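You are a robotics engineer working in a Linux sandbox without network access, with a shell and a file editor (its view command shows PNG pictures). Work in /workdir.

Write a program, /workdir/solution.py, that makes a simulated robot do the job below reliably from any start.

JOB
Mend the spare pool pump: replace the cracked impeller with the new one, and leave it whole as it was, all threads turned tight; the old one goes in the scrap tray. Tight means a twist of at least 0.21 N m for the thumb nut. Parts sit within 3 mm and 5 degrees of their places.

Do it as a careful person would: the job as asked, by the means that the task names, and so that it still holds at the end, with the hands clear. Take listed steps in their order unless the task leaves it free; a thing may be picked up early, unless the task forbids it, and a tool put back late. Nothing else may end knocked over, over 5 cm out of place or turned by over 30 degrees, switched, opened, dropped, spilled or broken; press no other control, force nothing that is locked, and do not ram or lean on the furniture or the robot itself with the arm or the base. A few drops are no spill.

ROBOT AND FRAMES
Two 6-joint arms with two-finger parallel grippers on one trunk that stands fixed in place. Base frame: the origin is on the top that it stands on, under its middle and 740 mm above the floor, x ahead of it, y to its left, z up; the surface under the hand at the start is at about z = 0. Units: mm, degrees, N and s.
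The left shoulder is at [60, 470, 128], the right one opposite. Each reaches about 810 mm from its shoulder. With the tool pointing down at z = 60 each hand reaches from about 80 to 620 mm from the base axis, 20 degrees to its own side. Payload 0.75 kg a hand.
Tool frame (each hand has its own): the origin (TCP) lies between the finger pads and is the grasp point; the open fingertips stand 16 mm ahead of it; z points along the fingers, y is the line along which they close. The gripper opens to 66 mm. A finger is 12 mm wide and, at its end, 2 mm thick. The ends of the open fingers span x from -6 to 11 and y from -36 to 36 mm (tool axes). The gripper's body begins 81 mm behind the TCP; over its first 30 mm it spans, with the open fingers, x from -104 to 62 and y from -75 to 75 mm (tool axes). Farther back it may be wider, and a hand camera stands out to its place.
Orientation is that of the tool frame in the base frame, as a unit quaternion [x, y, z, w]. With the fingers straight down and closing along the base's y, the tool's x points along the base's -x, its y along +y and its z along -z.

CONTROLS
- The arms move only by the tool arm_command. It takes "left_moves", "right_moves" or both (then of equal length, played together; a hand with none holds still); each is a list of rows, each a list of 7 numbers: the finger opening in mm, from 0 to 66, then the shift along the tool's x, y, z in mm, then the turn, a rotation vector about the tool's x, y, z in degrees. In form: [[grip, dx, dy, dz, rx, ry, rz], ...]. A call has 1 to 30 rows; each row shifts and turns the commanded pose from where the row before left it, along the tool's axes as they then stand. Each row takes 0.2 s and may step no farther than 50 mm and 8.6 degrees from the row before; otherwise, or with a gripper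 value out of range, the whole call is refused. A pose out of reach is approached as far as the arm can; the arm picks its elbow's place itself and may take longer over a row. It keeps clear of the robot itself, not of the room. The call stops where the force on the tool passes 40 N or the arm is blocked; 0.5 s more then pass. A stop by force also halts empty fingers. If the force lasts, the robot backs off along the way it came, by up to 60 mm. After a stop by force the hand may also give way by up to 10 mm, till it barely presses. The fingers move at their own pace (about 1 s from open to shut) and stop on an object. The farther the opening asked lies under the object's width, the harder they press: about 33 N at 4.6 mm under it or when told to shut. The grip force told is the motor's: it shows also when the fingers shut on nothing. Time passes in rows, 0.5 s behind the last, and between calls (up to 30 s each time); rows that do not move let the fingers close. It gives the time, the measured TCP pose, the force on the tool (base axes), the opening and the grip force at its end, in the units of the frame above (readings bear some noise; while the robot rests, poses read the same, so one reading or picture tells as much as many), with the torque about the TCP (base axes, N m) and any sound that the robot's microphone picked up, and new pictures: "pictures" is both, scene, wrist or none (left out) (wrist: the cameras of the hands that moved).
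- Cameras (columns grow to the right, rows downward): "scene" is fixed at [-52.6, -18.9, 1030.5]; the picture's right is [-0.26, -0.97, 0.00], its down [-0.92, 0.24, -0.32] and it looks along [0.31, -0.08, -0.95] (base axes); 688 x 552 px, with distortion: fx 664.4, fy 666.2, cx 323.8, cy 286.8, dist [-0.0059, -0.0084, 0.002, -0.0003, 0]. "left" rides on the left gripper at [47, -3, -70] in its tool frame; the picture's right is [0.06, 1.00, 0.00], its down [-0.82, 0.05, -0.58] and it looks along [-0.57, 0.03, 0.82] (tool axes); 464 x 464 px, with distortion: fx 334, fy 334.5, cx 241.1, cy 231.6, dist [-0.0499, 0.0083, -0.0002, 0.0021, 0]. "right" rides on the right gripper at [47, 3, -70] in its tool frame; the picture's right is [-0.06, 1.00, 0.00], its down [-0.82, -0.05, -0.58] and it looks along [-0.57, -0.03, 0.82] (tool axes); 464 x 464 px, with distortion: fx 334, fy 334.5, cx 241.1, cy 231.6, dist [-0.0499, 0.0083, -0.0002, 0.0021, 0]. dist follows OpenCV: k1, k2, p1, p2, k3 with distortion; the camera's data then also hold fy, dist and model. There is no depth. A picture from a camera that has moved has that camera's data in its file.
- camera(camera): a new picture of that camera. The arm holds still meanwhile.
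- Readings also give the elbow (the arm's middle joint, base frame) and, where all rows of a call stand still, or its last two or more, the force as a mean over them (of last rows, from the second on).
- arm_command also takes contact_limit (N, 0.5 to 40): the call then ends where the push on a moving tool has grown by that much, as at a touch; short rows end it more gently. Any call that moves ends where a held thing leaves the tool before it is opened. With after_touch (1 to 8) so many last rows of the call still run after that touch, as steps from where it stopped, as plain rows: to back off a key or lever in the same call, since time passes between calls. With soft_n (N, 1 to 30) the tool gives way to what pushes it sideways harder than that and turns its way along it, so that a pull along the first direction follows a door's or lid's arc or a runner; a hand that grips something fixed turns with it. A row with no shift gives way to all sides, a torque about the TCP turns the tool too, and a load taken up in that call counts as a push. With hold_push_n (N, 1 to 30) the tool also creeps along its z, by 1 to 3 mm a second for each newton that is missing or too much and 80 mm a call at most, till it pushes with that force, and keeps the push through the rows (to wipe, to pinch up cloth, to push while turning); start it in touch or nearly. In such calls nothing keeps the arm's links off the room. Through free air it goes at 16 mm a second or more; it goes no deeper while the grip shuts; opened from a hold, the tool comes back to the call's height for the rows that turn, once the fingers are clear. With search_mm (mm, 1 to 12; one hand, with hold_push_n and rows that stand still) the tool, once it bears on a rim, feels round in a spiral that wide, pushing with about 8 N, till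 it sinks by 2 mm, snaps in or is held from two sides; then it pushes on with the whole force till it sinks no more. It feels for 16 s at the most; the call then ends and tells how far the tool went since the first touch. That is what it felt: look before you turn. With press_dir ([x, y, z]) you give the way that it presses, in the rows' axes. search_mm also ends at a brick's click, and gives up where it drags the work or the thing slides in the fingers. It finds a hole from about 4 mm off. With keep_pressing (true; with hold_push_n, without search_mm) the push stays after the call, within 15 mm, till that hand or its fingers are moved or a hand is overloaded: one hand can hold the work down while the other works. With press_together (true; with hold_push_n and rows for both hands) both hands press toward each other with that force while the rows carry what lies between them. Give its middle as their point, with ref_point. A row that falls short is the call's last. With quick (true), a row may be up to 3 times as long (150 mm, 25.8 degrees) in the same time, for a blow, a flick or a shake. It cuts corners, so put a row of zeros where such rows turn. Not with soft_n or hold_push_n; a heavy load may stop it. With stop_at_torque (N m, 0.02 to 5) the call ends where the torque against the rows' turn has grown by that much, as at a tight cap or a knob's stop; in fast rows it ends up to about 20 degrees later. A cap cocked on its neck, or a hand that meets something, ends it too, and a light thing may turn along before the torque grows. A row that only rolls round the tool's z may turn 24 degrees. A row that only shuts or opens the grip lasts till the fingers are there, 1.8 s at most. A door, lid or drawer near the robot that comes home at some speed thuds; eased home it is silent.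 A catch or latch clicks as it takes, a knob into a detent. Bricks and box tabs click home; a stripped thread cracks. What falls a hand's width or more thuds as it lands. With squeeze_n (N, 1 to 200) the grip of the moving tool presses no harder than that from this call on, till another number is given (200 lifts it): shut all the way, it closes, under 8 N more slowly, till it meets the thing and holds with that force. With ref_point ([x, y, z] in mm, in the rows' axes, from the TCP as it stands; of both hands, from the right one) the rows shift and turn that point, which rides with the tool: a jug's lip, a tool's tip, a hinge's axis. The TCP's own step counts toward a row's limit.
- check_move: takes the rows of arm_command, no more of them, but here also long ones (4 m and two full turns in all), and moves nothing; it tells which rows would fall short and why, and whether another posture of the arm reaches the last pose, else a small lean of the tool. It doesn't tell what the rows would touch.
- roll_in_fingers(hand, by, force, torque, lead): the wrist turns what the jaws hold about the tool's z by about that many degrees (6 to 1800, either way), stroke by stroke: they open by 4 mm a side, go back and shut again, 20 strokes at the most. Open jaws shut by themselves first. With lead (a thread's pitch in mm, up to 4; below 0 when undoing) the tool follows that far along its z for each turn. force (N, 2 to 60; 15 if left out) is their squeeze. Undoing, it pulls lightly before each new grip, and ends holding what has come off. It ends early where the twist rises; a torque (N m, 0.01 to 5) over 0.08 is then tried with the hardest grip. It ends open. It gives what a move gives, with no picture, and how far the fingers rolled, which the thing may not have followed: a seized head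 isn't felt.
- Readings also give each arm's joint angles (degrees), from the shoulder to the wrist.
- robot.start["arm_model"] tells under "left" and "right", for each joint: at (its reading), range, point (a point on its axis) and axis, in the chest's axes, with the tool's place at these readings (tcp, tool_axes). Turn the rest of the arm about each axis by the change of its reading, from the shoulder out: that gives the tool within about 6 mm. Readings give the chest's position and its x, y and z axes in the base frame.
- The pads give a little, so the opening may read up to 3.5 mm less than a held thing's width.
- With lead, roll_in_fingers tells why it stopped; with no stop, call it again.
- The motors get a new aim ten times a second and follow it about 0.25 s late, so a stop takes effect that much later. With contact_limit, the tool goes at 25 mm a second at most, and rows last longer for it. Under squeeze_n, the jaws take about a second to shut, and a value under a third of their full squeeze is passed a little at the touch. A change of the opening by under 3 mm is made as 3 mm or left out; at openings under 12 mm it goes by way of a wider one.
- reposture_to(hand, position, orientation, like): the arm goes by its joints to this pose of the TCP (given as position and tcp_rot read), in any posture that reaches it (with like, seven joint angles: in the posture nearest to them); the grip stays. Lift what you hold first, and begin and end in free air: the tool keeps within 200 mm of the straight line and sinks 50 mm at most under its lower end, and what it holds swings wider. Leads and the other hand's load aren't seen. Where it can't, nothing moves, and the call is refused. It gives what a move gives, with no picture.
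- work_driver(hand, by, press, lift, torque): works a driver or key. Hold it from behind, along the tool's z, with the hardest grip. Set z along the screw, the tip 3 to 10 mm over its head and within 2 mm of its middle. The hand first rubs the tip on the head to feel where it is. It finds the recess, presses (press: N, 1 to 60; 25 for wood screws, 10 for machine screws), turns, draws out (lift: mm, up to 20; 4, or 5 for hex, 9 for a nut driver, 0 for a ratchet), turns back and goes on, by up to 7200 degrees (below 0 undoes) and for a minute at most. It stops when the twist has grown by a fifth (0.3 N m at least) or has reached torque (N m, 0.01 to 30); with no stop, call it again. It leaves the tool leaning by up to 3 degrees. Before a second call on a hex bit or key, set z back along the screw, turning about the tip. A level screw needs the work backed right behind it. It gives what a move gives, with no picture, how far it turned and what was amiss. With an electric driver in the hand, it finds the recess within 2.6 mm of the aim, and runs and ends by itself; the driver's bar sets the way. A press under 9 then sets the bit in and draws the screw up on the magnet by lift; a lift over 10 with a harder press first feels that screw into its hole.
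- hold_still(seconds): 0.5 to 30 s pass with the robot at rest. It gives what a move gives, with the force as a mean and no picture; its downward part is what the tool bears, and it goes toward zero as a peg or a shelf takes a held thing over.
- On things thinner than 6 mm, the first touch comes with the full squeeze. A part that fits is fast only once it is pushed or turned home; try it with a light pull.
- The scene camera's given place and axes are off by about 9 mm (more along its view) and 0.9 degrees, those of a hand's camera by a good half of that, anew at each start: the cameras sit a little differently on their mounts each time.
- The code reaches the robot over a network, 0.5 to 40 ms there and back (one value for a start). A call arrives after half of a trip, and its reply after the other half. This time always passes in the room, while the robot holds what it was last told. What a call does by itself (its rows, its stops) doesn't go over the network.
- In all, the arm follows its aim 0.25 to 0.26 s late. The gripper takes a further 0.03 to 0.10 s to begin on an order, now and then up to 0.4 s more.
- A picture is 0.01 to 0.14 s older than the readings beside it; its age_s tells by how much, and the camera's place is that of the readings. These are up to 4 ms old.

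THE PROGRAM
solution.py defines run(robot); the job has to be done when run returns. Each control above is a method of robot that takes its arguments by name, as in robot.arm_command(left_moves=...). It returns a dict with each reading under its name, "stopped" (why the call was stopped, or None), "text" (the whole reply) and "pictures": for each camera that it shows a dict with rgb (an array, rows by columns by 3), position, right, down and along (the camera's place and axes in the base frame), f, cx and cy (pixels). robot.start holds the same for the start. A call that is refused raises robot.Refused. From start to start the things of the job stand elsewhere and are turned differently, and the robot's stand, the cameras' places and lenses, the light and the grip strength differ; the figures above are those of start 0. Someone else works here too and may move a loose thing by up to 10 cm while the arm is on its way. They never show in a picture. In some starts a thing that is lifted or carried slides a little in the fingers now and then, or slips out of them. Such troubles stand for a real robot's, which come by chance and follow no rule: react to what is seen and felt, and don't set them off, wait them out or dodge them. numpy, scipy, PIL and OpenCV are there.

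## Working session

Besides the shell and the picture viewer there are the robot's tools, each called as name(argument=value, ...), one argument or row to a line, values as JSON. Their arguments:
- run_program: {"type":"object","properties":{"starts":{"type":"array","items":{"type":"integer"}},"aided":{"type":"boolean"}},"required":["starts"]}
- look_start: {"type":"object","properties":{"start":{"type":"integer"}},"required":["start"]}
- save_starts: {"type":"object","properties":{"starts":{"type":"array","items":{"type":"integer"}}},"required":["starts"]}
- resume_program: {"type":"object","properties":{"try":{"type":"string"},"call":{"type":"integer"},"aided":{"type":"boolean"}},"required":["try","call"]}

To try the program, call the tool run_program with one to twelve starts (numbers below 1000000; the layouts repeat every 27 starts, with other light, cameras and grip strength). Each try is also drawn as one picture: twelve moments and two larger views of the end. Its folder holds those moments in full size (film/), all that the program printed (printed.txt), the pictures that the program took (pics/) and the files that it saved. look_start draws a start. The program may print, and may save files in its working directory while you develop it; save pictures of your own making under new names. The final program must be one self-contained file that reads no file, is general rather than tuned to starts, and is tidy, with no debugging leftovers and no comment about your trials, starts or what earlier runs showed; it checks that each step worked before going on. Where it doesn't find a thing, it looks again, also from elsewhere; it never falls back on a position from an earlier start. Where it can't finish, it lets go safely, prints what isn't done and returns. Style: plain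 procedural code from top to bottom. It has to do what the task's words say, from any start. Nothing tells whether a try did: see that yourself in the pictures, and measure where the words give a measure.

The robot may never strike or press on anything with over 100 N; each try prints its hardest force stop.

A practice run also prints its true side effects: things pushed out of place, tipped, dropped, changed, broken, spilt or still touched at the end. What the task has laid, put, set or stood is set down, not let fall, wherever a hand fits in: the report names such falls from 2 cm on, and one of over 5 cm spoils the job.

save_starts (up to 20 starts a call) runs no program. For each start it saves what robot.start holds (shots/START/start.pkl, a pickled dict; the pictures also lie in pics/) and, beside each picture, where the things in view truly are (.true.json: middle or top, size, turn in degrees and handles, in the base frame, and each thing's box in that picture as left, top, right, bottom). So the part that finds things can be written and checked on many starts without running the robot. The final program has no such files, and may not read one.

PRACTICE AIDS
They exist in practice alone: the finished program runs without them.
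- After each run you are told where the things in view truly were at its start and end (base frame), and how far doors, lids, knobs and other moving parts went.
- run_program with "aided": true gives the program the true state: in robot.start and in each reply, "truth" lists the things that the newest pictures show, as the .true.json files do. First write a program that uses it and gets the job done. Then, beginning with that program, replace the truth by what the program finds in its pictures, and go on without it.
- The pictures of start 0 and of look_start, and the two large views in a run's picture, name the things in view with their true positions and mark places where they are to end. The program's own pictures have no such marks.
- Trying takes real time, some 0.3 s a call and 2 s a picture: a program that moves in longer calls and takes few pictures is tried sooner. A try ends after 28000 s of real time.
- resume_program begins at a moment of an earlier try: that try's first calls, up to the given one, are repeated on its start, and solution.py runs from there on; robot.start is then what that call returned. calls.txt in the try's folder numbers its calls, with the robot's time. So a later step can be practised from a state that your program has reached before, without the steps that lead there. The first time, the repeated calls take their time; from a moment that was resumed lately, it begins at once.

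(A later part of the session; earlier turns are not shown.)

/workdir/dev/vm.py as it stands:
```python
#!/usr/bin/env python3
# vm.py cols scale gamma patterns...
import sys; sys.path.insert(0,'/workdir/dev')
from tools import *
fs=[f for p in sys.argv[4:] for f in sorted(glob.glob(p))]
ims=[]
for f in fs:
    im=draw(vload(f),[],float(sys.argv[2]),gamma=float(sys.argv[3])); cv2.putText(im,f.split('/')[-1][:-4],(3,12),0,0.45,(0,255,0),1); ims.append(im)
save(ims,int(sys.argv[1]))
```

run_program(
  starts=[1001,40007,99991,72,123456],
  aided=true,
)

```text
start 1001: the program ran to its end; ended at 1755 s after 988 calls; force stops 0; side effects: none; picture: runs/064_start1001/film.png
truly, at the start (base frame, mm): new impeller middle [264.0, -77.0, 16.0], turned -75.0 degrees; pump housing middle [370.0, 71.0, 181.0], turned -90.0 degrees; thumb nut middle [338.0, 116.0, 202.0], turned -90.0 degrees; thumb nut middle [429.0, 116.0, 202.0], turned -90.0 degrees; thumb nut middle [338.0, 25.0, 202.0], turned -90.0 degrees; thumb nut middle [429.0, 25.0, 202.0], turned -90.0 degrees; spare scrap top [363.0, -279.0, 4.0], turned -90.0 degrees; scrap tray middle [363.0, -279.0, 15.0], turned -90.0 degrees
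truly, at the end (base frame, mm): pump housing middle [369.0, 71.0, 181.0], turned -90.0 degrees; thumb nut middle [338.0, 116.0, 202.0], turned -50.0 degrees; thumb nut middle [429.0, 116.0, 202.0], turned -12.0 degrees; thumb nut middle [338.0, 25.0, 202.0], turned -9.0 degrees; thumb nut middle [429.0, 25.0, 202.0], turned -34.0 degrees; cracked impeller middle [365.0, -281.0, 20.0], turned 177.0 degrees; spare scrap top [363.0, -279.0, 4.0], turned -90.0 degrees; scrap tray middle [363.0, -279.0, 15.0], turned -90.0 degrees
The first nut is tight, at about 0.47 N m.
The third nut is tight, at about 0.42 N m.
The second nut is tight, at about 0.47 N m.
The fourth nut is tight, at about 0.45 N m.
The pump is mended.

start 40007: the program ran to its end; ended at 1747 s after 974 calls; force stops 0; side effects: none; picture: runs/064_start40007/film.png
truly, at the start (base frame, mm): new impeller middle [234.0, -92.0, 16.0], turned -32.0 degrees; pump diffuser middle [348.0, 35.0, 161.0], turned -90.0 degrees; pump housing middle [334.0, 35.0, 181.0], turned -90.0 degrees; thumb nut middle [303.0, 81.0, 202.0], turned -90.0 degrees; thumb nut middle [394.0, 81.0, 202.0], turned -90.0 degrees; thumb nut middle [303.0, -10.0, 202.0], turned -90.0 degrees; thumb nut middle [394.0, -10.0, 202.0], turned -90.0 degrees; cracked impeller middle [348.0, 35.0, 158.0], turned -90.0 degrees; spare scrap top [328.0, -315.0, 4.0], turned -90.0 degrees; scrap tray middle [328.0, -315.0, 15.0], turned -90.0 degrees; leaflet middle [600.0, -273.0, 133.0], turned -92.0 degrees
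truly, at the end (base frame, mm): new impeller middle [348.0, 35.0, 158.0], turned 30.0 degrees; pump diffuser middle [347.0, 35.0, 161.0], turned -90.0 degrees; pump housing middle [335.0, 35.0, 181.0], turned -90.0 degrees; thumb nut middle [303.0, 81.0, 202.0], turned -9.0 degrees; thumb nut middle [394.0, 81.0, 202.0], turned -43.0 degrees; thumb nut middle [303.0, -10.0, 202.0], turned -39.0 degrees; thumb nut middle [394.0, -10.0, 202.0], turned -24.0 degrees; cracked impeller middle [328.0, -318.0, 20.0], turned 175.0 degrees; spare scrap top [328.0, -315.0, 4.0], turned -90.0 degrees; scrap tray middle [328.0, -315.0, 15.0], turned -90.0 degrees; leaflet middle [600.0, -273.0, 133.0], turned -92.0 degrees
The first nut is tight, at about 0.42 N m.
The third nut is tight, at about 0.44 N m.
The second nut is tight, at about 0.44 N m.
The fourth nut is tight, at about 0.41 N m.
The pump is mended.

start 99991: the program ran to its end; ended at 1566 s after 901 calls; force stops 0; side effects: none; picture: runs/064_start99991/film.png
truly, at the start (base frame, mm): new impeller middle [203.0, 47.0, 16.0], turned 132.0 degrees; pump diffuser middle [348.0, 106.0, 161.0], turned -90.0 degrees; pump housing middle [334.0, 106.0, 181.0], turned -90.0 degrees; thumb nut middle [303.0, 152.0, 202.0], turned -90.0 degrees; thumb nut middle [394.0, 152.0, 202.0], turned -90.0 degrees; thumb nut middle [303.0, 61.0, 202.0], turned -90.0 degrees; thumb nut middle [394.0, 61.0, 202.0], turned -90.0 degrees; spare scrap top [328.0, -244.0, 4.0], turned -90.0 degrees; scrap tray middle [328.0, -244.0, 15.0], turned -90.0 degrees
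truly, at the end (base frame, mm): new impeller middle [348.0, 106.0, 158.0], turned -150.0 degrees; pump diffuser middle [348.0, 106.0, 161.0], turned -94.0 degrees; pump housing middle [334.0, 106.0, 181.0], turned -90.0 degrees; thumb nut middle [303.0, 152.0, 202.0], turned 17.0 degrees; thumb nut middle [394.0, 152.0, 202.0], turned 5.0 degrees; thumb nut middle [303.0, 61.0, 202.0], turned 7.0 degrees; thumb nut middle [394.0, 61.0, 202.0], turned 26.0 degrees; cracked impeller middle [328.0, -246.0, 20.0], turned -155.0 degrees; spare scrap top [328.0, -244.0, 4.0], turned -90.0 degrees; scrap tray middle [328.0, -244.0, 15.0], turned -90.0 degrees
The first nut is tight, at about 0.44 N m.
The third nut is tight, at about 0.40 N m.
The second nut is tight, at about 0.41 N m.
The fourth nut is tight, at about 0.40 N m.
The pump is mended.

start 72: the program ran to its end; ended at 1531 s after 885 calls; force stops 0; side effects: none; picture: runs/064_start72/film.png
truly, at the start (base frame, mm): new impeller middle [252.0, -17.0, 16.0], turned -40.0 degrees; pump diffuser middle [348.0, 106.0, 161.0], turned -90.0 degrees; pump housing middle [334.0, 106.0, 181.0], turned -90.0 degrees; thumb nut middle [303.0, 152.0, 202.0], turned -90.0 degrees; thumb nut middle [394.0, 152.0, 202.0], turned -90.0 degrees; thumb nut middle [303.0, 61.0, 202.0], turned -90.0 degrees; thumb nut middle [394.0, 61.0, 202.0], turned -90.0 degrees; cracked impeller middle [348.0, 106.0, 158.0], turned -90.0 degrees; spare scrap top [328.0, -244.0, 4.0], turned -90.0 degrees; scrap tray middle [328.0, -244.0, 15.0], turned -90.0 degrees
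truly, at the end (base frame, mm): new impeller middle [348.0, 106.0, 158.0], turned 91.0 degrees; pump diffuser middle [348.0, 107.0, 161.0], turned -90.0 degrees; pump housing middle [334.0, 106.0, 181.0], turned -90.0 degrees; thumb nut middle [303.0, 152.0, 202.0], turned 25.0 degrees; thumb nut middle [394.0, 152.0, 202.0], turned -4.0 degrees; thumb nut middle [303.0, 61.0, 202.0], turned -43.0 degrees; thumb nut middle [394.0, 61.0, 202.0], turned 20.0 degrees; cracked impeller middle [326.0, -246.0, 20.0], turned 178.0 degrees; spare scrap top [328.0, -244.0, 4.0], turned -90.0 degrees; scrap tray middle [328.0, -244.0, 15.0], turned -90.0 degrees
The first nut is tight, at about 0.46 N m.
The third nut is tight, at about 0.48 N m.
The second nut is tight, at about 0.42 N m.
The fourth nut is tight, at about 0.42 N m.
The pump is mended.

start 123456: the program ran to its end; ended at 1184 s after 623 calls; force stops 0; side effects: spare nut4 on the floor; picture: runs/064_start123456/film.png
truly, at the start (base frame, mm): new impeller middle [213.0, -21.0, 16.0], turned 158.0 degrees; pump housing middle [370.0, 71.0, 181.0], turned -90.0 degrees; thumb nut middle [338.0, 116.0, 202.0], turned -90.0 degrees; thumb nut middle [429.0, 116.0, 202.0], turned -90.0 degrees; thumb nut middle [338.0, 25.0, 202.0], turned -90.0 degrees; thumb nut middle [429.0, 25.0, 202.0], turned -90.0 degrees; spare scrap top [363.0, -279.0, 4.0], turned -90.0 degrees; scrap tray middle [363.0, -279.0, 15.0], turned -90.0 degrees; leaflet middle [583.0, -225.0, 133.0], turned -88.0 degrees
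truly, at the end (base frame, mm): new impeller middle [383.0, 71.0, 158.0], turned -150.0 degrees; pump diffuser middle [384.0, 71.0, 161.0], turned -90.0 degrees; pump housing middle [317.0, 184.0, 63.0], turned -4.0 degrees; thumb nut middle [453.0, 257.0, 10.0], turned -104.0 degrees; thumb nut middle [384.0, 264.0, 10.0], turned -112.0 degrees; thumb nut middle [245.0, 253.0, 10.0], turned -25.0 degrees; cracked impeller middle [363.0, -280.0, 20.0], turned -147.0 degrees; spare scrap top [363.0, -279.0, 4.0], turned -90.0 degrees; scrap tray middle [363.0, -279.0, 15.0], turned -90.0 degrees; leaflet middle [583.0, -225.0, 133.0], turned -88.0 degrees
Mishap: the housing doesn't go in.
Mishap: the housing doesn't come down on its place.
Mishap: the housing doesn't come down on its place.
Mishap: the housing doesn't come down on its place.
Mishap: the left hand was stopped on its way.
Mishap: the housing can't be found.
Given up, as there were too many mishaps. Not done: fit the housing; screw the first nut on tight; screw the third nut on tight; screw the second nut on tight; screw the fourth nut on tight.
```

```bash
cd /workdir/runs/064_start123456; grep -n "CHECKPOINT s14" notes.txt; awk '/CHECKPOINT s14/{f=1} f' notes.txt | cut -c1-250 | head -150
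```

```text
404:[470 931s] CHECKPOINT s14
[470 931s] CHECKPOINT s14
[470 931s] PICK left housing 2.50
[472 936s] sight housing score 0.61 q 0.85 [128.67 170.12   0.8 ] -26.35 [ 0.18 -0.13] moved [-0.1  -0.27 -0.06] TRUE [121.0, 179.0] z[0.0, 86.0] yaw -116.0 tilt 0
[473 936s] settle 0 [-0.33  0.4  -0.86] [ 0.17 -0.15 -0.17] [-0.24 -0.1  -0.04 -0.15  0.07 -0.08]
[475 939s] around housing q 0.92 [-0.2   0.14 -0.03] [ 0.2  -0.14 -0.  ]
[475 939s] settle 0 [ 1.4  -0.83  0.57] [ 0.14  0.01 -0.19] [-0.17 -0.14  0.08 -0.07  0.    0.09]
[476 940s] settle 1 [ 0.03 -0.21  2.04] [-0.34  0.01  0.21] [-0.16  0.02  0.08 -0.09 -0.02  0.02]
[477 941s] settle 2 [-0.56  0.11 -0.73] [ 0.08  0.07 -0.28] [-0.18 -0.02  0.06 -0.16 -0.    0.17]
[478 943s] closed housing 46.80 [ 0.3   0.1  -0.11] 32.40
[479 944s] lifted 46.80 [-0.01  2.4  -1.87] [1.5, 0.2, -8.5]
[480 945s] hold housing q 0.91 [ 2.7  -0.18  6.11] d [-0.69 -0.35 -0.92] [ 0.13  0.09 -0.04] at [127.73 172.6   12.48] -27.00 TRUE [120.0, 181.0] z[11.0, 98.0] yaw -116.0 tilt 0
[482 950s] hold housing q 0.90 [ 2.84 -0.08  6.64] d [-0.48 -0.03  0.69] [ 0.1  -0.54 -0.03] at [380.93  68.   214.77] 0.31 TRUE [372.0, 74.0] z[213.0, 302.0] yaw -93.0 tilt 1
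[483 951s] settle 0 [ 2.64  2.51 -2.83] [0.29 0.34 0.75] [ 0.11 -0.09 -0.18 -0.16 -0.01 -0.08]
[484 952s] settle 1 [ 0.22 -0.85 -1.14] [ 0.12 -0.01 -0.27] [ 0.09 -0.18 -0.11 -0.15 -0.01  0.01]
[485 953s] settle 2 [ 0.22 -0.36 -1.16] [ 0.2  -0.02  0.15] [ 0.05 -0.25 -0.08 -0.08 -0.03 -0.05]
[486 954s] settle 3 [-0.08 -0.35 -1.05] [0.25 0.08 0.14] [ 0.02 -0.35  0.02 -0.02 -0.13 -0.13]
[487 954s] settle 4 [-1.49  0.05 -1.19] [ 0.13  0.49 -0.42] [ 0.03 -0.37 -0.03 -0.19 -0.23  0.  ]
[488 955s]   lower [378.22  64.1  279.02] [ 0.58 -0.4   1.54] [11.4, -14.1, 7.4]
[489 956s]   lower [377.71  64.31 279.11] [ 0.07 -0.19  5.1 ] [9.9, -14.4, 8.2]
[489 956s] probe housing 0 foot 202.97 [ 0.07 -0.19  5.1 ] TRUE [368.0, 71.0] z[202.0, 290.0] yaw -94.0 tilt 1
[491 958s] settle 0 [-0.38  0.81  1.03] [-0.06 -0.11  0.02] [ 0.04 -0.16 -0.24 -0.15 -0.14  0.01]
[492 959s] settle 1 [0.03 0.41 0.83] [-0.07 -0.09  0.16] [ 0.04 -0.11 -0.26 -0.13 -0.13 -0.05]
[493 960s] settle 2 [0.13 0.41 0.83] [-0.07 -0.09  0.16] [ 0.04 -0.06 -0.27 -0.1  -0.13 -0.1 ]
[494 961s] settle 3 [ 0.63 -0.39 -0.17] [ 0.11 -0.08 -0.24] [ 0.03 -0.16 -0.11 -0.07 -0.21  0.01]
[495 962s] settle 4 [ 0.13 -0.48 -0.04] [ 0.1   0.19 -0.12] [ 0.04 -0.31  0.15 -0.12 -0.4   0.05]
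[496 963s]   lower [381.15  63.38 278.88] [ 0.68 -0.59  0.26] [10.2, -13.1, 6.4]
[497 964s]   lower [380.83  63.58 278.78] [ 0.36 -0.39  3.62] [10.0, -13.1, 8.1]
[498 964s]   lower [380.62  63.79 278.65] [ 0.16 -0.18  6.97] [10.0, -12.1, 9.0]
[498 964s] probe housing 1 foot 202.51 [ 0.16 -0.18  6.97] TRUE [371.0, 71.0] z[202.0, 289.0] yaw -93.0 tilt 1
[500 966s] settle 0 [ 0.83 -1.1  -2.01] [-0.06  0.03  0.05] [ 0.06 -0.44  0.07 -0.16 -0.18  0.01]
[501 967s] settle 1 [ 0.44  0.1  -1.81] [0.25 0.15 0.11] [ 0.06 -0.52  0.08 -0.13 -0.22 -0.01]
[502 968s] settle 2 [ 0.55 -0.72  3.47] [-0.68 -0.42  0.14] [ 0.06 -0.42  0.14 -0.16 -0.06 -0.07]
[503 969s] settle 3 [-0.77  1.5  -1.5 ] [0.2  0.3  0.09] [ 0.08 -0.31 -0.15 -0.2  -0.03 -0.09]
[504 970s] settle 4 [-0.75  0.4   1.59] [ 0.11  0.07 -0.07] [ 0.06 -0.35  0.05 -0.19 -0.24 -0.08]
[505 971s]   lower [379.64  65.08 279.92] [ 0.68 -0.79 -0.34] [10.7, -12.7, 6.7]
[506 972s]   lower [379.23  65.88 279.39] [0.26 0.02 2.6 ] [10.7, -12.4, 8.5]
[507 973s]   lower [379.02  65.89 279.47] [0.06 0.02 6.15] [9.9, -11.5, 10.2]
[507 973s] probe housing 2 foot 203.32 [0.06 0.02 6.15] TRUE [370.0, 73.0] z[203.0, 290.0] yaw -95.0 tilt 1
[509 975s] settle 0 [0.42 0.1  0.45] [ 0.03 -0.24 -0.51] [ 0.07 -0.32  0.05 -0.14 -0.18  0.31]
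[510 976s]   lower [378.93  65.59 279.78] [-0.02  0.01  0.67] [10.5, -12.1, 7.0]
[511 977s]   lower [378.83  65.69 279.65] [-0.12  0.12  4.01] [9.8, -10.7, 6.5]
[512 978s]   lower [378.51  65.9  279.64] [-0.44  0.32  7.46] [9.5, -10.6, 9.7]
[512 978s] probe housing 3 foot 203.49 [-0.44  0.32  7.46] TRUE [369.0, 73.0] z[203.0, 290.0] yaw -94.0 tilt 1
[514 980s] hold housing q 0.88 [ 3.06 -0.    6.74] d [ 1.23  0.45 -0.16] [-0.3   0.87  0.08] at [375.94  67.73 206.21] -0.24 TRUE [368.0, 74.0] z[206.0, 293.0] yaw -94.0 tilt 0
[515 980s] settle 0 [ 0.76 -0.57 -2.65] [0.09 0.07 0.03] [ 0.09 -0.41 -0.16 -0.14  0.04  0.31]
[516 981s] settle 1 [-1.23  0.53  0.57] [0.18 0.27 0.1 ] [ 0.06 -0.43 -0.05 -0.17 -0.17  0.25]
[517 982s] settle 2 [-0.43 -0.17  0.37] [-0.02  0.12  0.1 ] [ 0.05 -0.46  0.02 -0.2  -0.24  0.18]
[518 983s]   lower [377.81  64.11 279.35] [ 0.28 -0.09  0.14] [10.4, -13.7, 6.6]
[519 984s]   lower [377.5   64.51 279.45] [-0.02  0.32  3.71] [9.6, -12.1, 7.4]
[520 985s]   lower [377.4   64.52 279.33] [-0.13  0.32  7.06] [7.9, -10.8, 7.7]
[520 985s] probe housing 4 foot 203.01 [-0.13  0.32  7.06] TRUE [368.0, 71.0] z[202.0, 290.0] yaw -94.0 tilt 1
[522 987s] settle 0 [-1.51  0.09  1.66] [-0.23 -0.42  0.23] [-0.12 -0.02 -0.51  0.02  0.16 -0.09]
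[523 988s] settle 1 [-0.2   0.67  0.24] [-0.15  0.17 -0.14] [-0.06  0.06 -0.62 -0.09  0.2  -0.01]
[524 989s] settle 2 [-0.1   0.57  1.05] [-0.25  0.21 -0.16] [ 0.01  0.1  -0.62 -0.25  0.17  0.08]
[525 990s] settle 3 [ 1.3  -1.13 -0.39] [-0.01 -0.01  0.14] [ 0.02 -0.09 -0.34 -0.24  0.09  0.03]
[526 990s] settle 4 [ 0.49 -0.72 -2.19] [0.21 0.14 0.05] [ 0.   -0.21 -0.3  -0.24  0.07  0.01]
[527 991s]   lower [379.01  62.6  279.42] [-0.01  0.    2.76] [9.7, -12.3, 7.8]
[528 992s]   lower [378.91  62.6  279.49] [-0.12  0.01  6.3 ] [9.4, -11.0, 9.5]
[528 992s] probe housing 5 foot 203.17 [-0.12  0.01  6.3 ] TRUE [369.0, 70.0] z[203.0, 290.0] yaw -95.0 tilt 0
[530 994s] settle 0 [-0.8   0.66  1.47] [ 0.13 -0.19 -0.42] [-0.05 -0.09 -0.29 -0.15 -0.05  0.29]
[531 995s] settle 1 [ 0.7  -1.14 -0.03] [-0.02 -0.07  0.18] [-0.07 -0.23 -0.07 -0.11 -0.11  0.21]
[532 996s] settle 2 [ 1.39 -0.75 -1.78] [-0.08  0.33  0.13] [ 0.   -0.4   0.08 -0.23 -0.15  0.19]
[533 997s] settle 3 [ 0.39 -0.24 -2.04] [ 0.24 -0.07  0.11] [-0.03 -0.43 -0.02 -0.13 -0.07  0.14]
[534 998s] settle 4 [-0.7   0.46  1.08] [0.18 0.08 0.17] [-0.06 -0.47  0.14 -0.09 -0.28  0.06]
[535 999s]   lower [379.13  63.79 280.7 ] [0.08 0.01 0.77] [9.0, -11.5, 5.3]
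[536 1000s]   lower [379.22  63.89 279.39] [0.17 0.11 2.94] [9.0, -12.7, 6.2]
[537 1001s]   lower [378.91  64.2  279.38] [-0.13  0.42  6.39] [7.6, -11.7, 10.0]
[537 1001s] probe housing 6 foot 203.05 [-0.13  0.42  6.39] TRUE [370.0, 71.0] z[203.0, 290.0] yaw -94.0 tilt 0
[538 1002s] TROUBLE put_in housing the housing doesn't go in
[538 1002s] CHECKPOINT trouble538
[538 1002s] parking housing 1.17 [130. 170.   0.]
[540 1007s] hold housing q 0.89 [ 2.95 -0.2   6.38] d [ 0.8  -0.36 -0.62] [ 0.13  0.79 -0.04] at [127.82 171.68  40.42] -26.32 TRUE [121.0, 181.0] z[39.0, 126.0] yaw -120.0 tilt 0
[541 1008s] settle 0 [-2.19  0.63  2.09] [-0.71 -0.1  -0.22] [-0.31  0.09 -0.18 -0.1  -0.02 -0.04]
[542 1008s] settle 1 [-0.42  1.83 -2.78] [ 0.44  0.02 -0.14] [-0.32  0.03 -0.33 -0.07  0.01 -0.  ]
[543 1009s]   lower [131.13 170.34 106.51] [ 1.13 -0.51 -0.29] [-1.4, -1.0, 2.1]
[544 1010s]   lower [131.19 170.66 103.03] [ 1.19 -0.19 -0.4 ] [-0.9, -0.9, 1.6]
[545 1011s]   lower [132.04 169.48 101.71] [ 2.04 -1.37  1.66] [-0.5, 0.0, 7.5]
[546 1012s]   lower [132.78 167.99 101.7 ] [ 2.78 -2.87  5.02] [-0.1, 0.9, 12.4]
[547 1013s]   lower [132.88 165.61 101.17] [ 2.88 -5.24  7.88] [-1.4, 3.2, 16.2]
[547 1013s] TROUBLE put_in housing the housing doesn't come down on its place
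[547 1013s] CHECKPOINT trouble547
[547 1013s] parking housing 1.35 [310. 380.   0.]
[549 1019s] hold housing q 0.29 [ 5.24 -6.73 19.61] d [12.49 -6.49  9.36] [-0.03  9.06  0.01] at [298.97 379.52  26.53] 32.25 TRUE [301.0, 380.0] z[14.0, 101.0] yaw -64.0 tilt 0
[550 1020s] settle 0 [ 1.22  2.21 -0.88] [0.06 0.44 0.9 ] [ 0.05 -0.27 -0.16 -0.06 -0.15 -0.28]
[551 1021s] settle 1 [-0.17 -0.54  0.53] [-0.25 -0.37 -0.53] [ 0.08 -0.15 -0.24 -0.21 -0.02  0.04]
[552 1022s]   lower [310.58 379.07 109.19] [-0.3  -0.22 -0.91] [1.0, 2.0, 1.4]
[553 1023s]   lower [310.26 378.55 105.39] [-0.62 -0.74 -1.34] [1.5, 1.5, 2.1]
[554 1024s]   lower [310.26 378.51 102.69] [-0.62 -0.78 -0.66] [1.2, 1.0, 1.5]
[555 1025s]   lower [311.06 377.79 100.78] [ 0.18 -1.5   0.8 ] [-0.4, 1.2, 6.4]
[556 1026s]   lower [313.61 376.94 100.87] [ 2.72 -2.34  4.27] [-3.5, 0.4, 11.6]
[557 1027s]   lower [314.51 376.38 100.26] [ 3.63 -2.9   7.03] [-6.8, 3.0, 17.4]
[558 1028s]   lower [316.53 375.54  99.86] [ 5.65 -3.75 10.  ] [-6.8, 2.5, 20.8]
[558 1028s] TROUBLE put_in housing the housing doesn't come down on its place
[558 1028s] CHECKPOINT trouble558
[558 1028s] parking housing 1.39 [450. 390.   0.]
[560 1033s] hold housing q 0.32 [ 8.18 -7.64 16.92] d [14.22 -6.14  7.22] [-1.07  7.97  0.23] at [437.2  387.47  27.24] 39.74 TRUE [440.0, 389.0] z[13.0, 102.0] yaw -56.0 tilt 1
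[561 1034s] settle 0 [ 0.87  1.01 -1.06] [ 0.13 -0.01  0.22] [ 0.14 -0.29 -0.22 -0.06  0.09 -0.13]
[562 1035s]   lower [452.12 390.63 108.99] [ 0.19 -0.36  0.48] [0.9, -1.1, 2.0]
[563 1036s]   lower [451.42 390.88 105.4 ] [-0.52 -0.1   0.26] [1.0, -0.9, 1.6]
[564 1037s]   lower [451.41 390.93 101.9 ] [-0.52 -0.05  0.14] [0.7, 0.1, 1.4]
[565 1038s]   lower [452.11 390.78 100.  ] [ 0.18 -0.2   1.61] [0.3, -0.5, 3.4]
[566 1038s]   lower [452.82 390.52  99.8 ] [ 0.89 -0.46  4.79] [0.0, -0.4, 7.4]
[567 1039s]   lower [454.33 390.35  99.49] [ 2.4  -0.63  7.85] [-0.8, 0.4, 10.7]
[567 1039s] TROUBLE put_in housing the housing doesn't come down on its place
[567 1039s] CHECKPOINT trouble567
[567 1039s] parking housing 1.99 [170.  30.   0.]
[568 1044s] STOPPED arm_command stopped in row 19 (left hand): the held thing left the tool; the commanded pose is now the measured one
[568 1044s] TROUBLE put_in housing the left hand was stopped on its way
[568 1044s] CHECKPOINT trouble568
[569 1045s] TEXT arm_command heard: thud, thud
[588 1086s] askew? housing -0.09 [388.9   62.3   99.41] 7.66 [ 10.49  -2.95 -38.72] TRUE [317.0, 184.0] z[-24.0, 150.0] yaw -4.0 tilt 90
[592 1126s] sight housing score 0.24 q 0.33 [376.64  32.3   -0.65] -32.96 [ 0. -0.] moved [119.69 -42.27  -0.65] TRUE [317.0, 184.0] z[-24.0, 150.0] yaw -4.0 tilt 90
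[594 1128s] sight housing score 0.23 q 0.34 [411.45  71.24   0.11] -49.58 [-0. -0.] moved [154.51  -3.34   0.11] TRUE [317.0, 184.0] z[-24.0, 150.0] yaw -4.0 tilt 90
[596 1131s] sight housing score 0.20 q 0.28 [11.29  9.39  4.17] -43.06 [ 0. -0.] moved [-245.66  -65.19    4.17] TRUE [317.0, 184.0] z[-24.0, 150.0] yaw -4.0 tilt 90
[598 1133s] sight housing score 0.28 q 0.33 [401.5   52.16  -3.26] 10.90 [0. 0.] moved [144.56 -22.42  -3.26] TRUE [317.0, 184.0] z[-24.0, 150.0] yaw -4.0 tilt 90
[600 1136s] sight housing score 0.17 q 0.28 [334.24  96.65  -3.08] -6.63 [ 0. -0.] moved [77.29 22.07 -3.08] TRUE [317.0, 184.0] z[-24.0, 150.0] yaw -4.0 tilt 90
[602 1139s] sight housing score 0.21 q 0.31 [11.51  1.24 -2.16] -15.29 [ 0. -0.] moved [-245.44  -73.33   -2.16] TRUE [317.0, 184.0] z[-24.0, 150.0] yaw -4.0 tilt 90
[604 1141s] sight housing score 0.27 q 0.36 [ 364.78 -226.61   -0.48] -4.59 [-0. -0.] moved [ 107.83 -301.19   -0.48] TRUE [317.0, 184.0] z[-24.0, 150.0] yaw -4.0 tilt 90
[606 1144s] sight housing score 0.25 q 0.40 [387.88 -16.97   5.61] -67.44 [ 0. -0.] moved [130.94 -91.55   5.61] TRUE [317.0, 184.0] z[-24.0, 150.0] yaw -4.0 tilt 90
[608 1147s] sight housing score 0.22 q 0.23 [343.23 261.77   1.01] -7.48 [-0.  0.] moved [ 86.29 187.19   1.01] TRUE [317.0, 184.0] z[-24.0, 150.0] yaw -4.0 tilt 90
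[610 1150s] sight housing score 0.22 q 0.19 [365.66 297.25   0.52] -3.66 [0. 0.] moved [108.72 222.67   0.52] TRUE [317.0, 184.0] z[-24.0, 150.0] yaw -4.0 tilt 90
[614 1166s] sight housing score 0.22 q 0.30 [22.21 -5.14  0.32] -26.47 [-0.  0.] moved [-234.73  -79.72    0.32] TRUE [317.0, 184.0] z[-24.0, 150.0] yaw -4.0 tilt 90
[616 1168s] sight housing score 0.29 q 0.38 [376.04 106.68  -0.37] 8.67 [-0.  0.] moved [119.09  32.1   -0.37] TRUE [317.0, 184.0] z[-24.0, 150.0] yaw -4.0 tilt 90
[618 1171s] sight housing score 0.24 q 0.30 [ 338.56 -286.03   -5.96] 1.06 [0. 0.] moved [  81.62 -360.61   -5.96] TRUE [317.0, 184.0] z[-24.0, 150.0] yaw -4.0 tilt 90
[620 1174s] sight housing score 0.22 q 0.35 [ 334.32 -268.65    1.55] 5.94 [-0. -0.] moved [  77.37 -343.23    1.55] TRUE [317.0, 184.0] z[-24.0, 150.0] yaw -4.0 tilt 90
[622 1177s] sight housing score 0.28 q 0.36 [ 337.9  -310.19    2.07] 14.25 [-0. -0.] moved [  80.95 -384.77    2.07] TRUE [317.0, 184.0] z[-24.0, 150.0] yaw -4.0 tilt 90
[622 1177s] TROUBLE put_in housing the housing can't be found
[622 1177s] CHECKPOINT trouble622
```

View /workdir/runs/064_start123456/film.png

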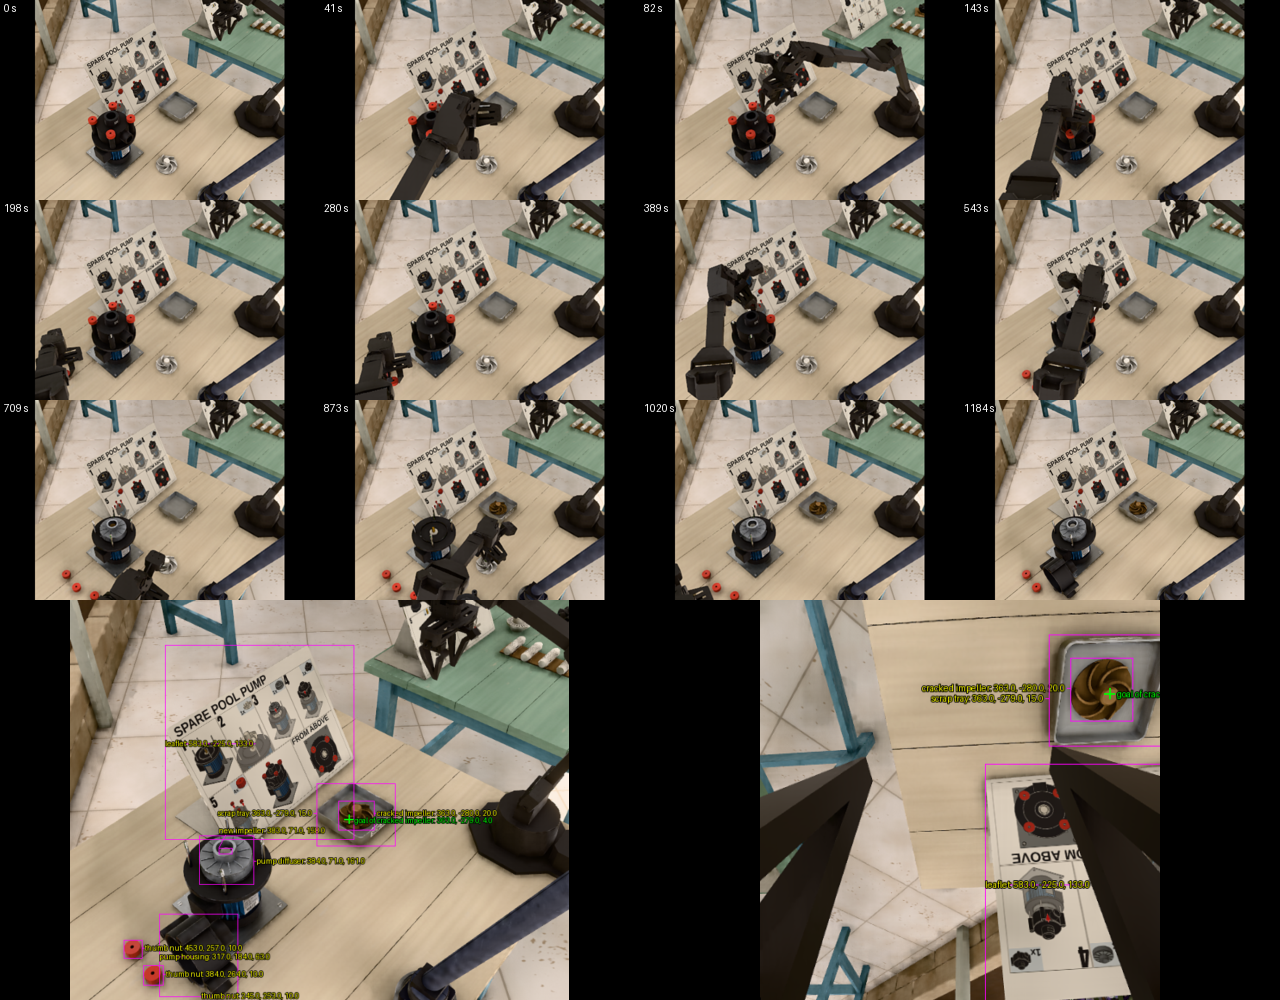

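```bash
cd /workdir/runs/064_start123456; grep " hold " notes.txt | cut -c1-200; ls views | tail -40 | tr '\n' ' '; ls pics | grep png | sort -n | tail -32 | tr '\n' ' '
```

```text
[85 187s] hold first nut q 0.98 [-0.76  0.02  7.36] d [-0.44  0.03  0.36] [-0.04  1.24  0.  ] at [450.38 251.97  40.67] 23.16 TRUE [455.0, 257.0] z[41.0, 60.0] yaw -103.0 tilt 1
[129 280s] hold second nut q 0.94 [ 1.02 -0.05  3.77] d [ 1.28  0.04 -3.23] [-0.36  0.97  0.  ] at [378.69 260.33  43.45] 11.28 TRUE [383.0, 265.0] z[43.0, 62.0] yaw -113.0 tilt 0
[205 480s] hold third nut q 0.94 [3.6  0.07 9.15] d [0.57 0.04 1.9 ] [ 0.08  2.04 -0.04] at [308.26 240.32  36.02] 8.51 TRUE [313.0, 244.0] z[35.0, 55.0] yaw -28.0 tilt 2
[270 668s] hold fourth nut q 0.94 [3.31 0.16 8.03] d [-0.02  0.18  1.  ] [-0.07  0.66  0.01] at [239.35 250.67  37.19] 8.09 TRUE [244.0, 254.0] z[37.0, 56.0] yaw -25.0 tilt 0
[298 703s] hold housing q 0.86 [ 3.7  -0.14  7.29] d [-0.06 -0.14  0.36] [ 0.   -0.22 -0.  ] at [377.6   66.4  206.42] -0.17 TRUE [369.0, 72.0] z[206.0, 292.0] yaw -90.0 tilt 0
[300 708s] hold housing q 0.91 [ 3.67 -0.33  7.85] d [-0.05 -0.36  0.56] [ 0.13 -0.02 -0.03] at [129.41 171.33  37.79] -25.29 TRUE [122.0, 180.0] z[37.0, 124.0] yaw -115.0 tilt 0
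[327 738s] hold diffuser q 0.89 [2.42 0.04 6.85] d [-0.93 -0.   -0.17] [0.06 0.21 0.07] at [377.75  66.52 168.81] -0.55 TRUE [383.0, 72.0] z[169.0, 215.0] yaw -90.0 tilt 0
[329 743s] hold diffuser q 0.88 [2.41 0.2  6.62] d [-0.04  0.13 -0.23] [ 0.05 -0.05  0.06] at [319.08 341.09  39.21] 24.72 TRUE [322.0, 345.0] z[39.0, 86.0] yaw -65.0 tilt 0
[356 773s] hold old impeller q 0.83 [4.55 0.16 7.95] d [1.1  0.16 0.95] [-0.01  0.12 -0.18] at [377.28  66.47 172.2 ] -0.63 TRUE [383.0, 71.0] z[172.0, 204.0] yaw -90.0 tilt 0
[358 778s] hold old impeller q 0.81 [ 4.03 -0.01  7.85] d [-0.52 -0.19 -0.1 ] [ 0.05 -0.   -0.13] at [117.77 -92.66  45.02] -32.13 TRUE [125.0, -90.0] z[44.0, 76.0] yaw -122.0 tilt 0
[389 823s] hold old impeller q 0.85 [ 1.33 -0.95  5.94] d [-2.49 -0.89 -1.06] [-0.14 -0.78  0.02] at [124.02 -86.9   11.96] -32.33 TRUE [130.0, -85.0] z[12.0, 43.0] yaw -122.0 tilt 0
[391 830s] hold old impeller q 0.83 [ 1.15 -0.71  6.19] d [-0.2   0.19  0.25] [ 0.12 -0.06 -0.12] at [ 356.65 -285.17   42.83] -56.50 TRUE [364.0, -280.0] z[43.0, 74.0] yaw -146.0 tilt 0
[422 875s] hold new impeller q 0.81 [ 4.41 -0.26  7.41] d [ 0.92 -0.24  0.41] [-0.03  0.02  0.34] at [204.95 -22.84   8.2 ] 7.29 TRUE [212.0, -20.0] z[7.0, 40.0] yaw 158.0 tilt 1
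[424 880s] hold new impeller q 0.82 [ 4.38 -0.13  7.4 ] d [-0.04  0.09 -0.02] [ 0.08 -0.04  0.37] at [380.6   67.6  171.25] 59.80 TRUE [386.0, 73.0] z[171.0, 203.0] yaw -150.0 tilt 0
[450 909s] hold diffuser q 0.89 [3.71 0.06 6.79] d [ 0.12  0.08 -0.21] [-0.04 -0.13  0.02] at [317.8  339.32  13.67] 24.49 TRUE [321.0, 343.0] z[13.0, 60.0] yaw -65.0 tilt 0
[452 914s] hold diffuser q 0.89 [ 3.68 -0.18  6.88] d [ 0.09 -0.3   0.09] [0.1  0.17 0.01] at [378.08  64.76 173.29] -0.16 TRUE [383.0, 70.0] z[173.0, 220.0] yaw -90.0 tilt 0
[480 945s] hold housing q 0.91 [ 2.7  -0.18  6.11] d [-0.69 -0.35 -0.92] [ 0.13  0.09 -0.04] at [127.73 172.6   12.48] -27.00 TRUE [120.0, 181.0] z[11.0, 98.0] yaw -116.0 tilt 0
[482 950s] hold housing q 0.90 [ 2.84 -0.08  6.64] d [-0.48 -0.03  0.69] [ 0.1  -0.54 -0.03] at [380.93  68.   214.77] 0.31 TRUE [372.0, 74.0] z[213.0, 302.0] yaw -93.0 tilt 1
[514 980s] hold housing q 0.88 [ 3.06 -0.    6.74] d [ 1.23  0.45 -0.16] [-0.3   0.87  0.08] at [375.94  67.73 206.21] -0.24 TRUE [368.0, 74.0] z[206.0, 293.0] yaw -94.0 tilt 0
[540 1007s] hold housing q 0.89 [ 2.95 -0.2   6.38] d [ 0.8  -0.36 -0.62] [ 0.13  0.79 -0.04] at [127.82 171.68  40.42] -26.32 TRUE [121.0, 181.0] z[39.0, 126.0] yaw -120.0 tilt 0
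[549 1019s] hold housing q 0.29 [ 5.24 -6.73 19.61] d [12.49 -6.49  9.36] [-0.03  9.06  0.01] at [298.97 379.52  26.53] 32.25 TRUE [301.0, 380.0] z[14.0, 101.0] yaw -64.0 tilt 0
[560 1033s] hold housing q 0.32 [ 8.18 -7.64 16.92] d [14.22 -6.14  7.22] [-1.07  7.97  0.23] at [437.2  387.47  27.24] 39.74 TRUE [440.0, 389.0] z[13.0, 102.0] yaw -56.0 tilt 1
0417_around.pkl 0422_held.pkl 0424_held.pkl 0442_fitted.pkl 0444_hover.pkl 0447_around.pkl 0450_held.pkl 0452_held.pkl 0470_fitted.pkl 0472_hover.pkl 0475_around.pkl 0480_held.pkl 0482_held.pkl 0514_held.pkl 0540_held.pkl 0549_held.pkl 0560_held.pkl 0572_round.pkl 0574_round.pkl 0576_round.pkl 0578_round.pkl 0582_round.pkl 0584_round.pkl 0586_round.pkl 0588_round.pkl 0592_down.pkl 0594_down.pkl 0596_down.pkl 0598_down.pkl 0600_down.pkl 0602_down.pkl 0604_down.pkl 0606_down.pkl 0608_down.pkl 0610_down.pkl 0614_down.pkl 0616_down.pkl 0618_down.pkl 0620_down.pkl 0622_down.pkl 524_left.png 526_left.png 529_left.png 534_left.png 536_left.png 569_left.png 595_left.png 604_left.png 616_left.png 628_left.png 630_left.png 632_left.png 634_left.png 639_right.png 641_right.png 643_right.png 645_right.png 649_left.png 651_left.png 653_left.png 656_left.png 658_left.png 660_left.png 662_left.png 664_left.png 666_left.png 668_left.png 672_right.png 674_right.png 676_right.png 678_right.png 680_right.png 
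```

```bash
cd /workdir/dev; cat tools.py; grep -h "FITTED" /workdir/runs/064*/notes.txt | cut -c1-150
```

```text
import sys,glob; sys.path.insert(0,'/workdir/dev')
import lib
from lib import *
lib.note=lambda *a:print(*[("%.2f" % v if isinstance(v, (float, np.floating)) else v) for v in a])
from PIL import Image
def vload(f,state=None):
    v,A,J=pickle.load(open(f,'rb'))
    if state: A,_,J,_=pickle.load(open(state,'rb'))
    ARM.update(A); JOB.update(J)
    if v['hand'] and state:
        a=A[v['hand']]; v=corrected(v,a['offset'],a['shift'],a['mount'])
    return v
def circ(c,r,z,n=72):
    t=np.linspace(0,2*np.pi,n); return at_height(c,z)+r*np.c_[np.cos(t),np.sin(t),0*t]
def draw(v,curves,scale=3,crop=None,gamma=1.0,dots=True):
    im=cv2.resize((255*(v['rgb']/255.)**gamma).astype(np.uint8),None,fx=scale,fy=scale,interpolation=cv2.INTER_CUBIC)
    cols=[(0,255,0),(0,255,255),(255,255,0),(255,0,255),(80,160,255),(255,128,0),(255,255,255)]
    for i,c in enumerate(curves):
        uv=(project(v,c)+0.5)*scale-0.5
        for u in uv:
            if np.all(np.abs(u)<5000): cv2.circle(im,(int(round(u[0])),int(round(u[1]))),1,cols[i%7],-1)
    if crop: im=im[crop[1]*scale:crop[3]*scale,crop[0]*scale:crop[2]*scale]
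    return im
def save(ims,cols=3,name='/workdir/pics/m.png'):
    h=max(i.shape[0] for i in ims); w=max(i.shape[1] for i in ims)
    W=np.zeros((h*((len(ims)+cols-1)//cols),w*min(cols,len(ims)),3),np.uint8)
    for k,i in enumerate(ims): W[h*(k//cols):h*(k//cols)+i.shape[0],w*(k%cols):w*(k%cols)+i.shape[1]]=i
    Image.fromarray(W).save(name)
def fitcirc(vs,c,r,z,gamma=0.5,win=3,img=None,arc=None):
    """refine r,z of a circle with known centre by edge strength over views"""
    G=[]
    for v in vs:
        g=gaussian_filter((img(v) if img else brightness(v)**gamma),0.8); G.append(np.hypot(*np.gradient(g)))
    best=[]
    for rr in r+np.arange(-win,win,0.2):
        for zz in z+np.arange(-win,win,0.2):
            best.append((sum(np.sqrt(sample(g,project(v,circ(c,rr,zz)))).mean() for v,g in zip(vs,G)),rr,zz))
    return np.array(max(best))
def rect(v,c,yaw,z,half=50,res=0.125,gamma=0.7,grid=10):
    u,w=np.meshgrid(np.arange(-half,half,res),-np.arange(-half,half,res))
    P=at_height(c,z)+np.stack([u,w,0*u],-1)@rot_z(yaw).T
    uv=project(v,P).astype(np.float32)
    im=cv2.remap((255*(v['rgb']/255.)**gamma).astype(np.uint8),uv[...,0],uv[...,1],cv2.INTER_CUBIC)
    if grid:
        for a in np.arange(-(half//grid)*grid,half,grid):
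            for b in np.arange(-(half//grid)*grid,half,grid):
                cv2.drawMarker(im,(int((a+half)/res),int((half-b)/res)),(0,255,0) if a and b else (255,0,0),cv2.MARKER_CROSS,5)
    return im
def overlay(v,kind,at,rot,scale=2,gamma=0.7):
    s=in_sight(v,kind,at,rot); P=at+kind['points']@rot.T
    return draw(v,[P[s],P[:0],P[:0],P[~s]],scale,gamma=gamma)
def ang(rot): return bearing(rot[:,0])
def tiltv(rot): return np.degrees(rot[:2,2])
[456 915s] FITTED new impeller True [-0.24  0.47  0.42] 1.33 [0.07 0.11]
[489 954s] FITTED diffuser True [0.45 0.44 0.34] -0.43 [ 0.22 -0.02]
[530 1000s] FITTED housing True [-0.84  0.49  0.09] -0.11 [ 0.57 -0.24]
[442 897s] FITTED new impeller True [-0.12  0.59  0.34] -0.55 [-0.16  0.12]
[470 931s] FITTED diffuser True [0.59 0.3  0.07] -0.37 [-0.02 -0.01]
[452 918s] FITTED new impeller True [0.05 0.16 0.55] -0.26 [0.05 0.11]
[483 955s] FITTED diffuser True [-0.18 -0.41  0.17] 0.02 [0.1  0.06]
[528 1004s] FITTED housing True [ 0.73 -0.88 -0.28] -0.03 [ 0.33 -0.11]
[431 822s] FITTED new impeller True [0.21 0.23 0.48] 1.12 [-0.21  0.08]
[460 858s] FITTED diffuser True [-0.23  0.84  0.22] -0.08 [-0.04 -0.16]
[503 906s] FITTED housing True [ 0.04 -0.16 -0.54] -0.24 [ 0.23 -0.33]
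[418 824s] FITTED new impeller True [ 0.02 -0.18  0.45] -0.26 [-0.46  1.1 ]
[464 877s] FITTED diffuser True [ 0.44 -0.11 -0.21] -3.58 [ 0.15 -0.21]
[505 924s] FITTED housing True [-0.82 -0.39 -0.08] -0.10 [ 0.29 -0.17]
```

```bash
cd /workdir/runs/064_start123456/views; python3 /workdir/dev/vm.py 3 1.3 0.55 0480_held.pkl 0482_held.pkl 0514_held.pkl 0540_held.pkl 0549_held.pkl 0560_held.pkl
```

```text
(no output)
```

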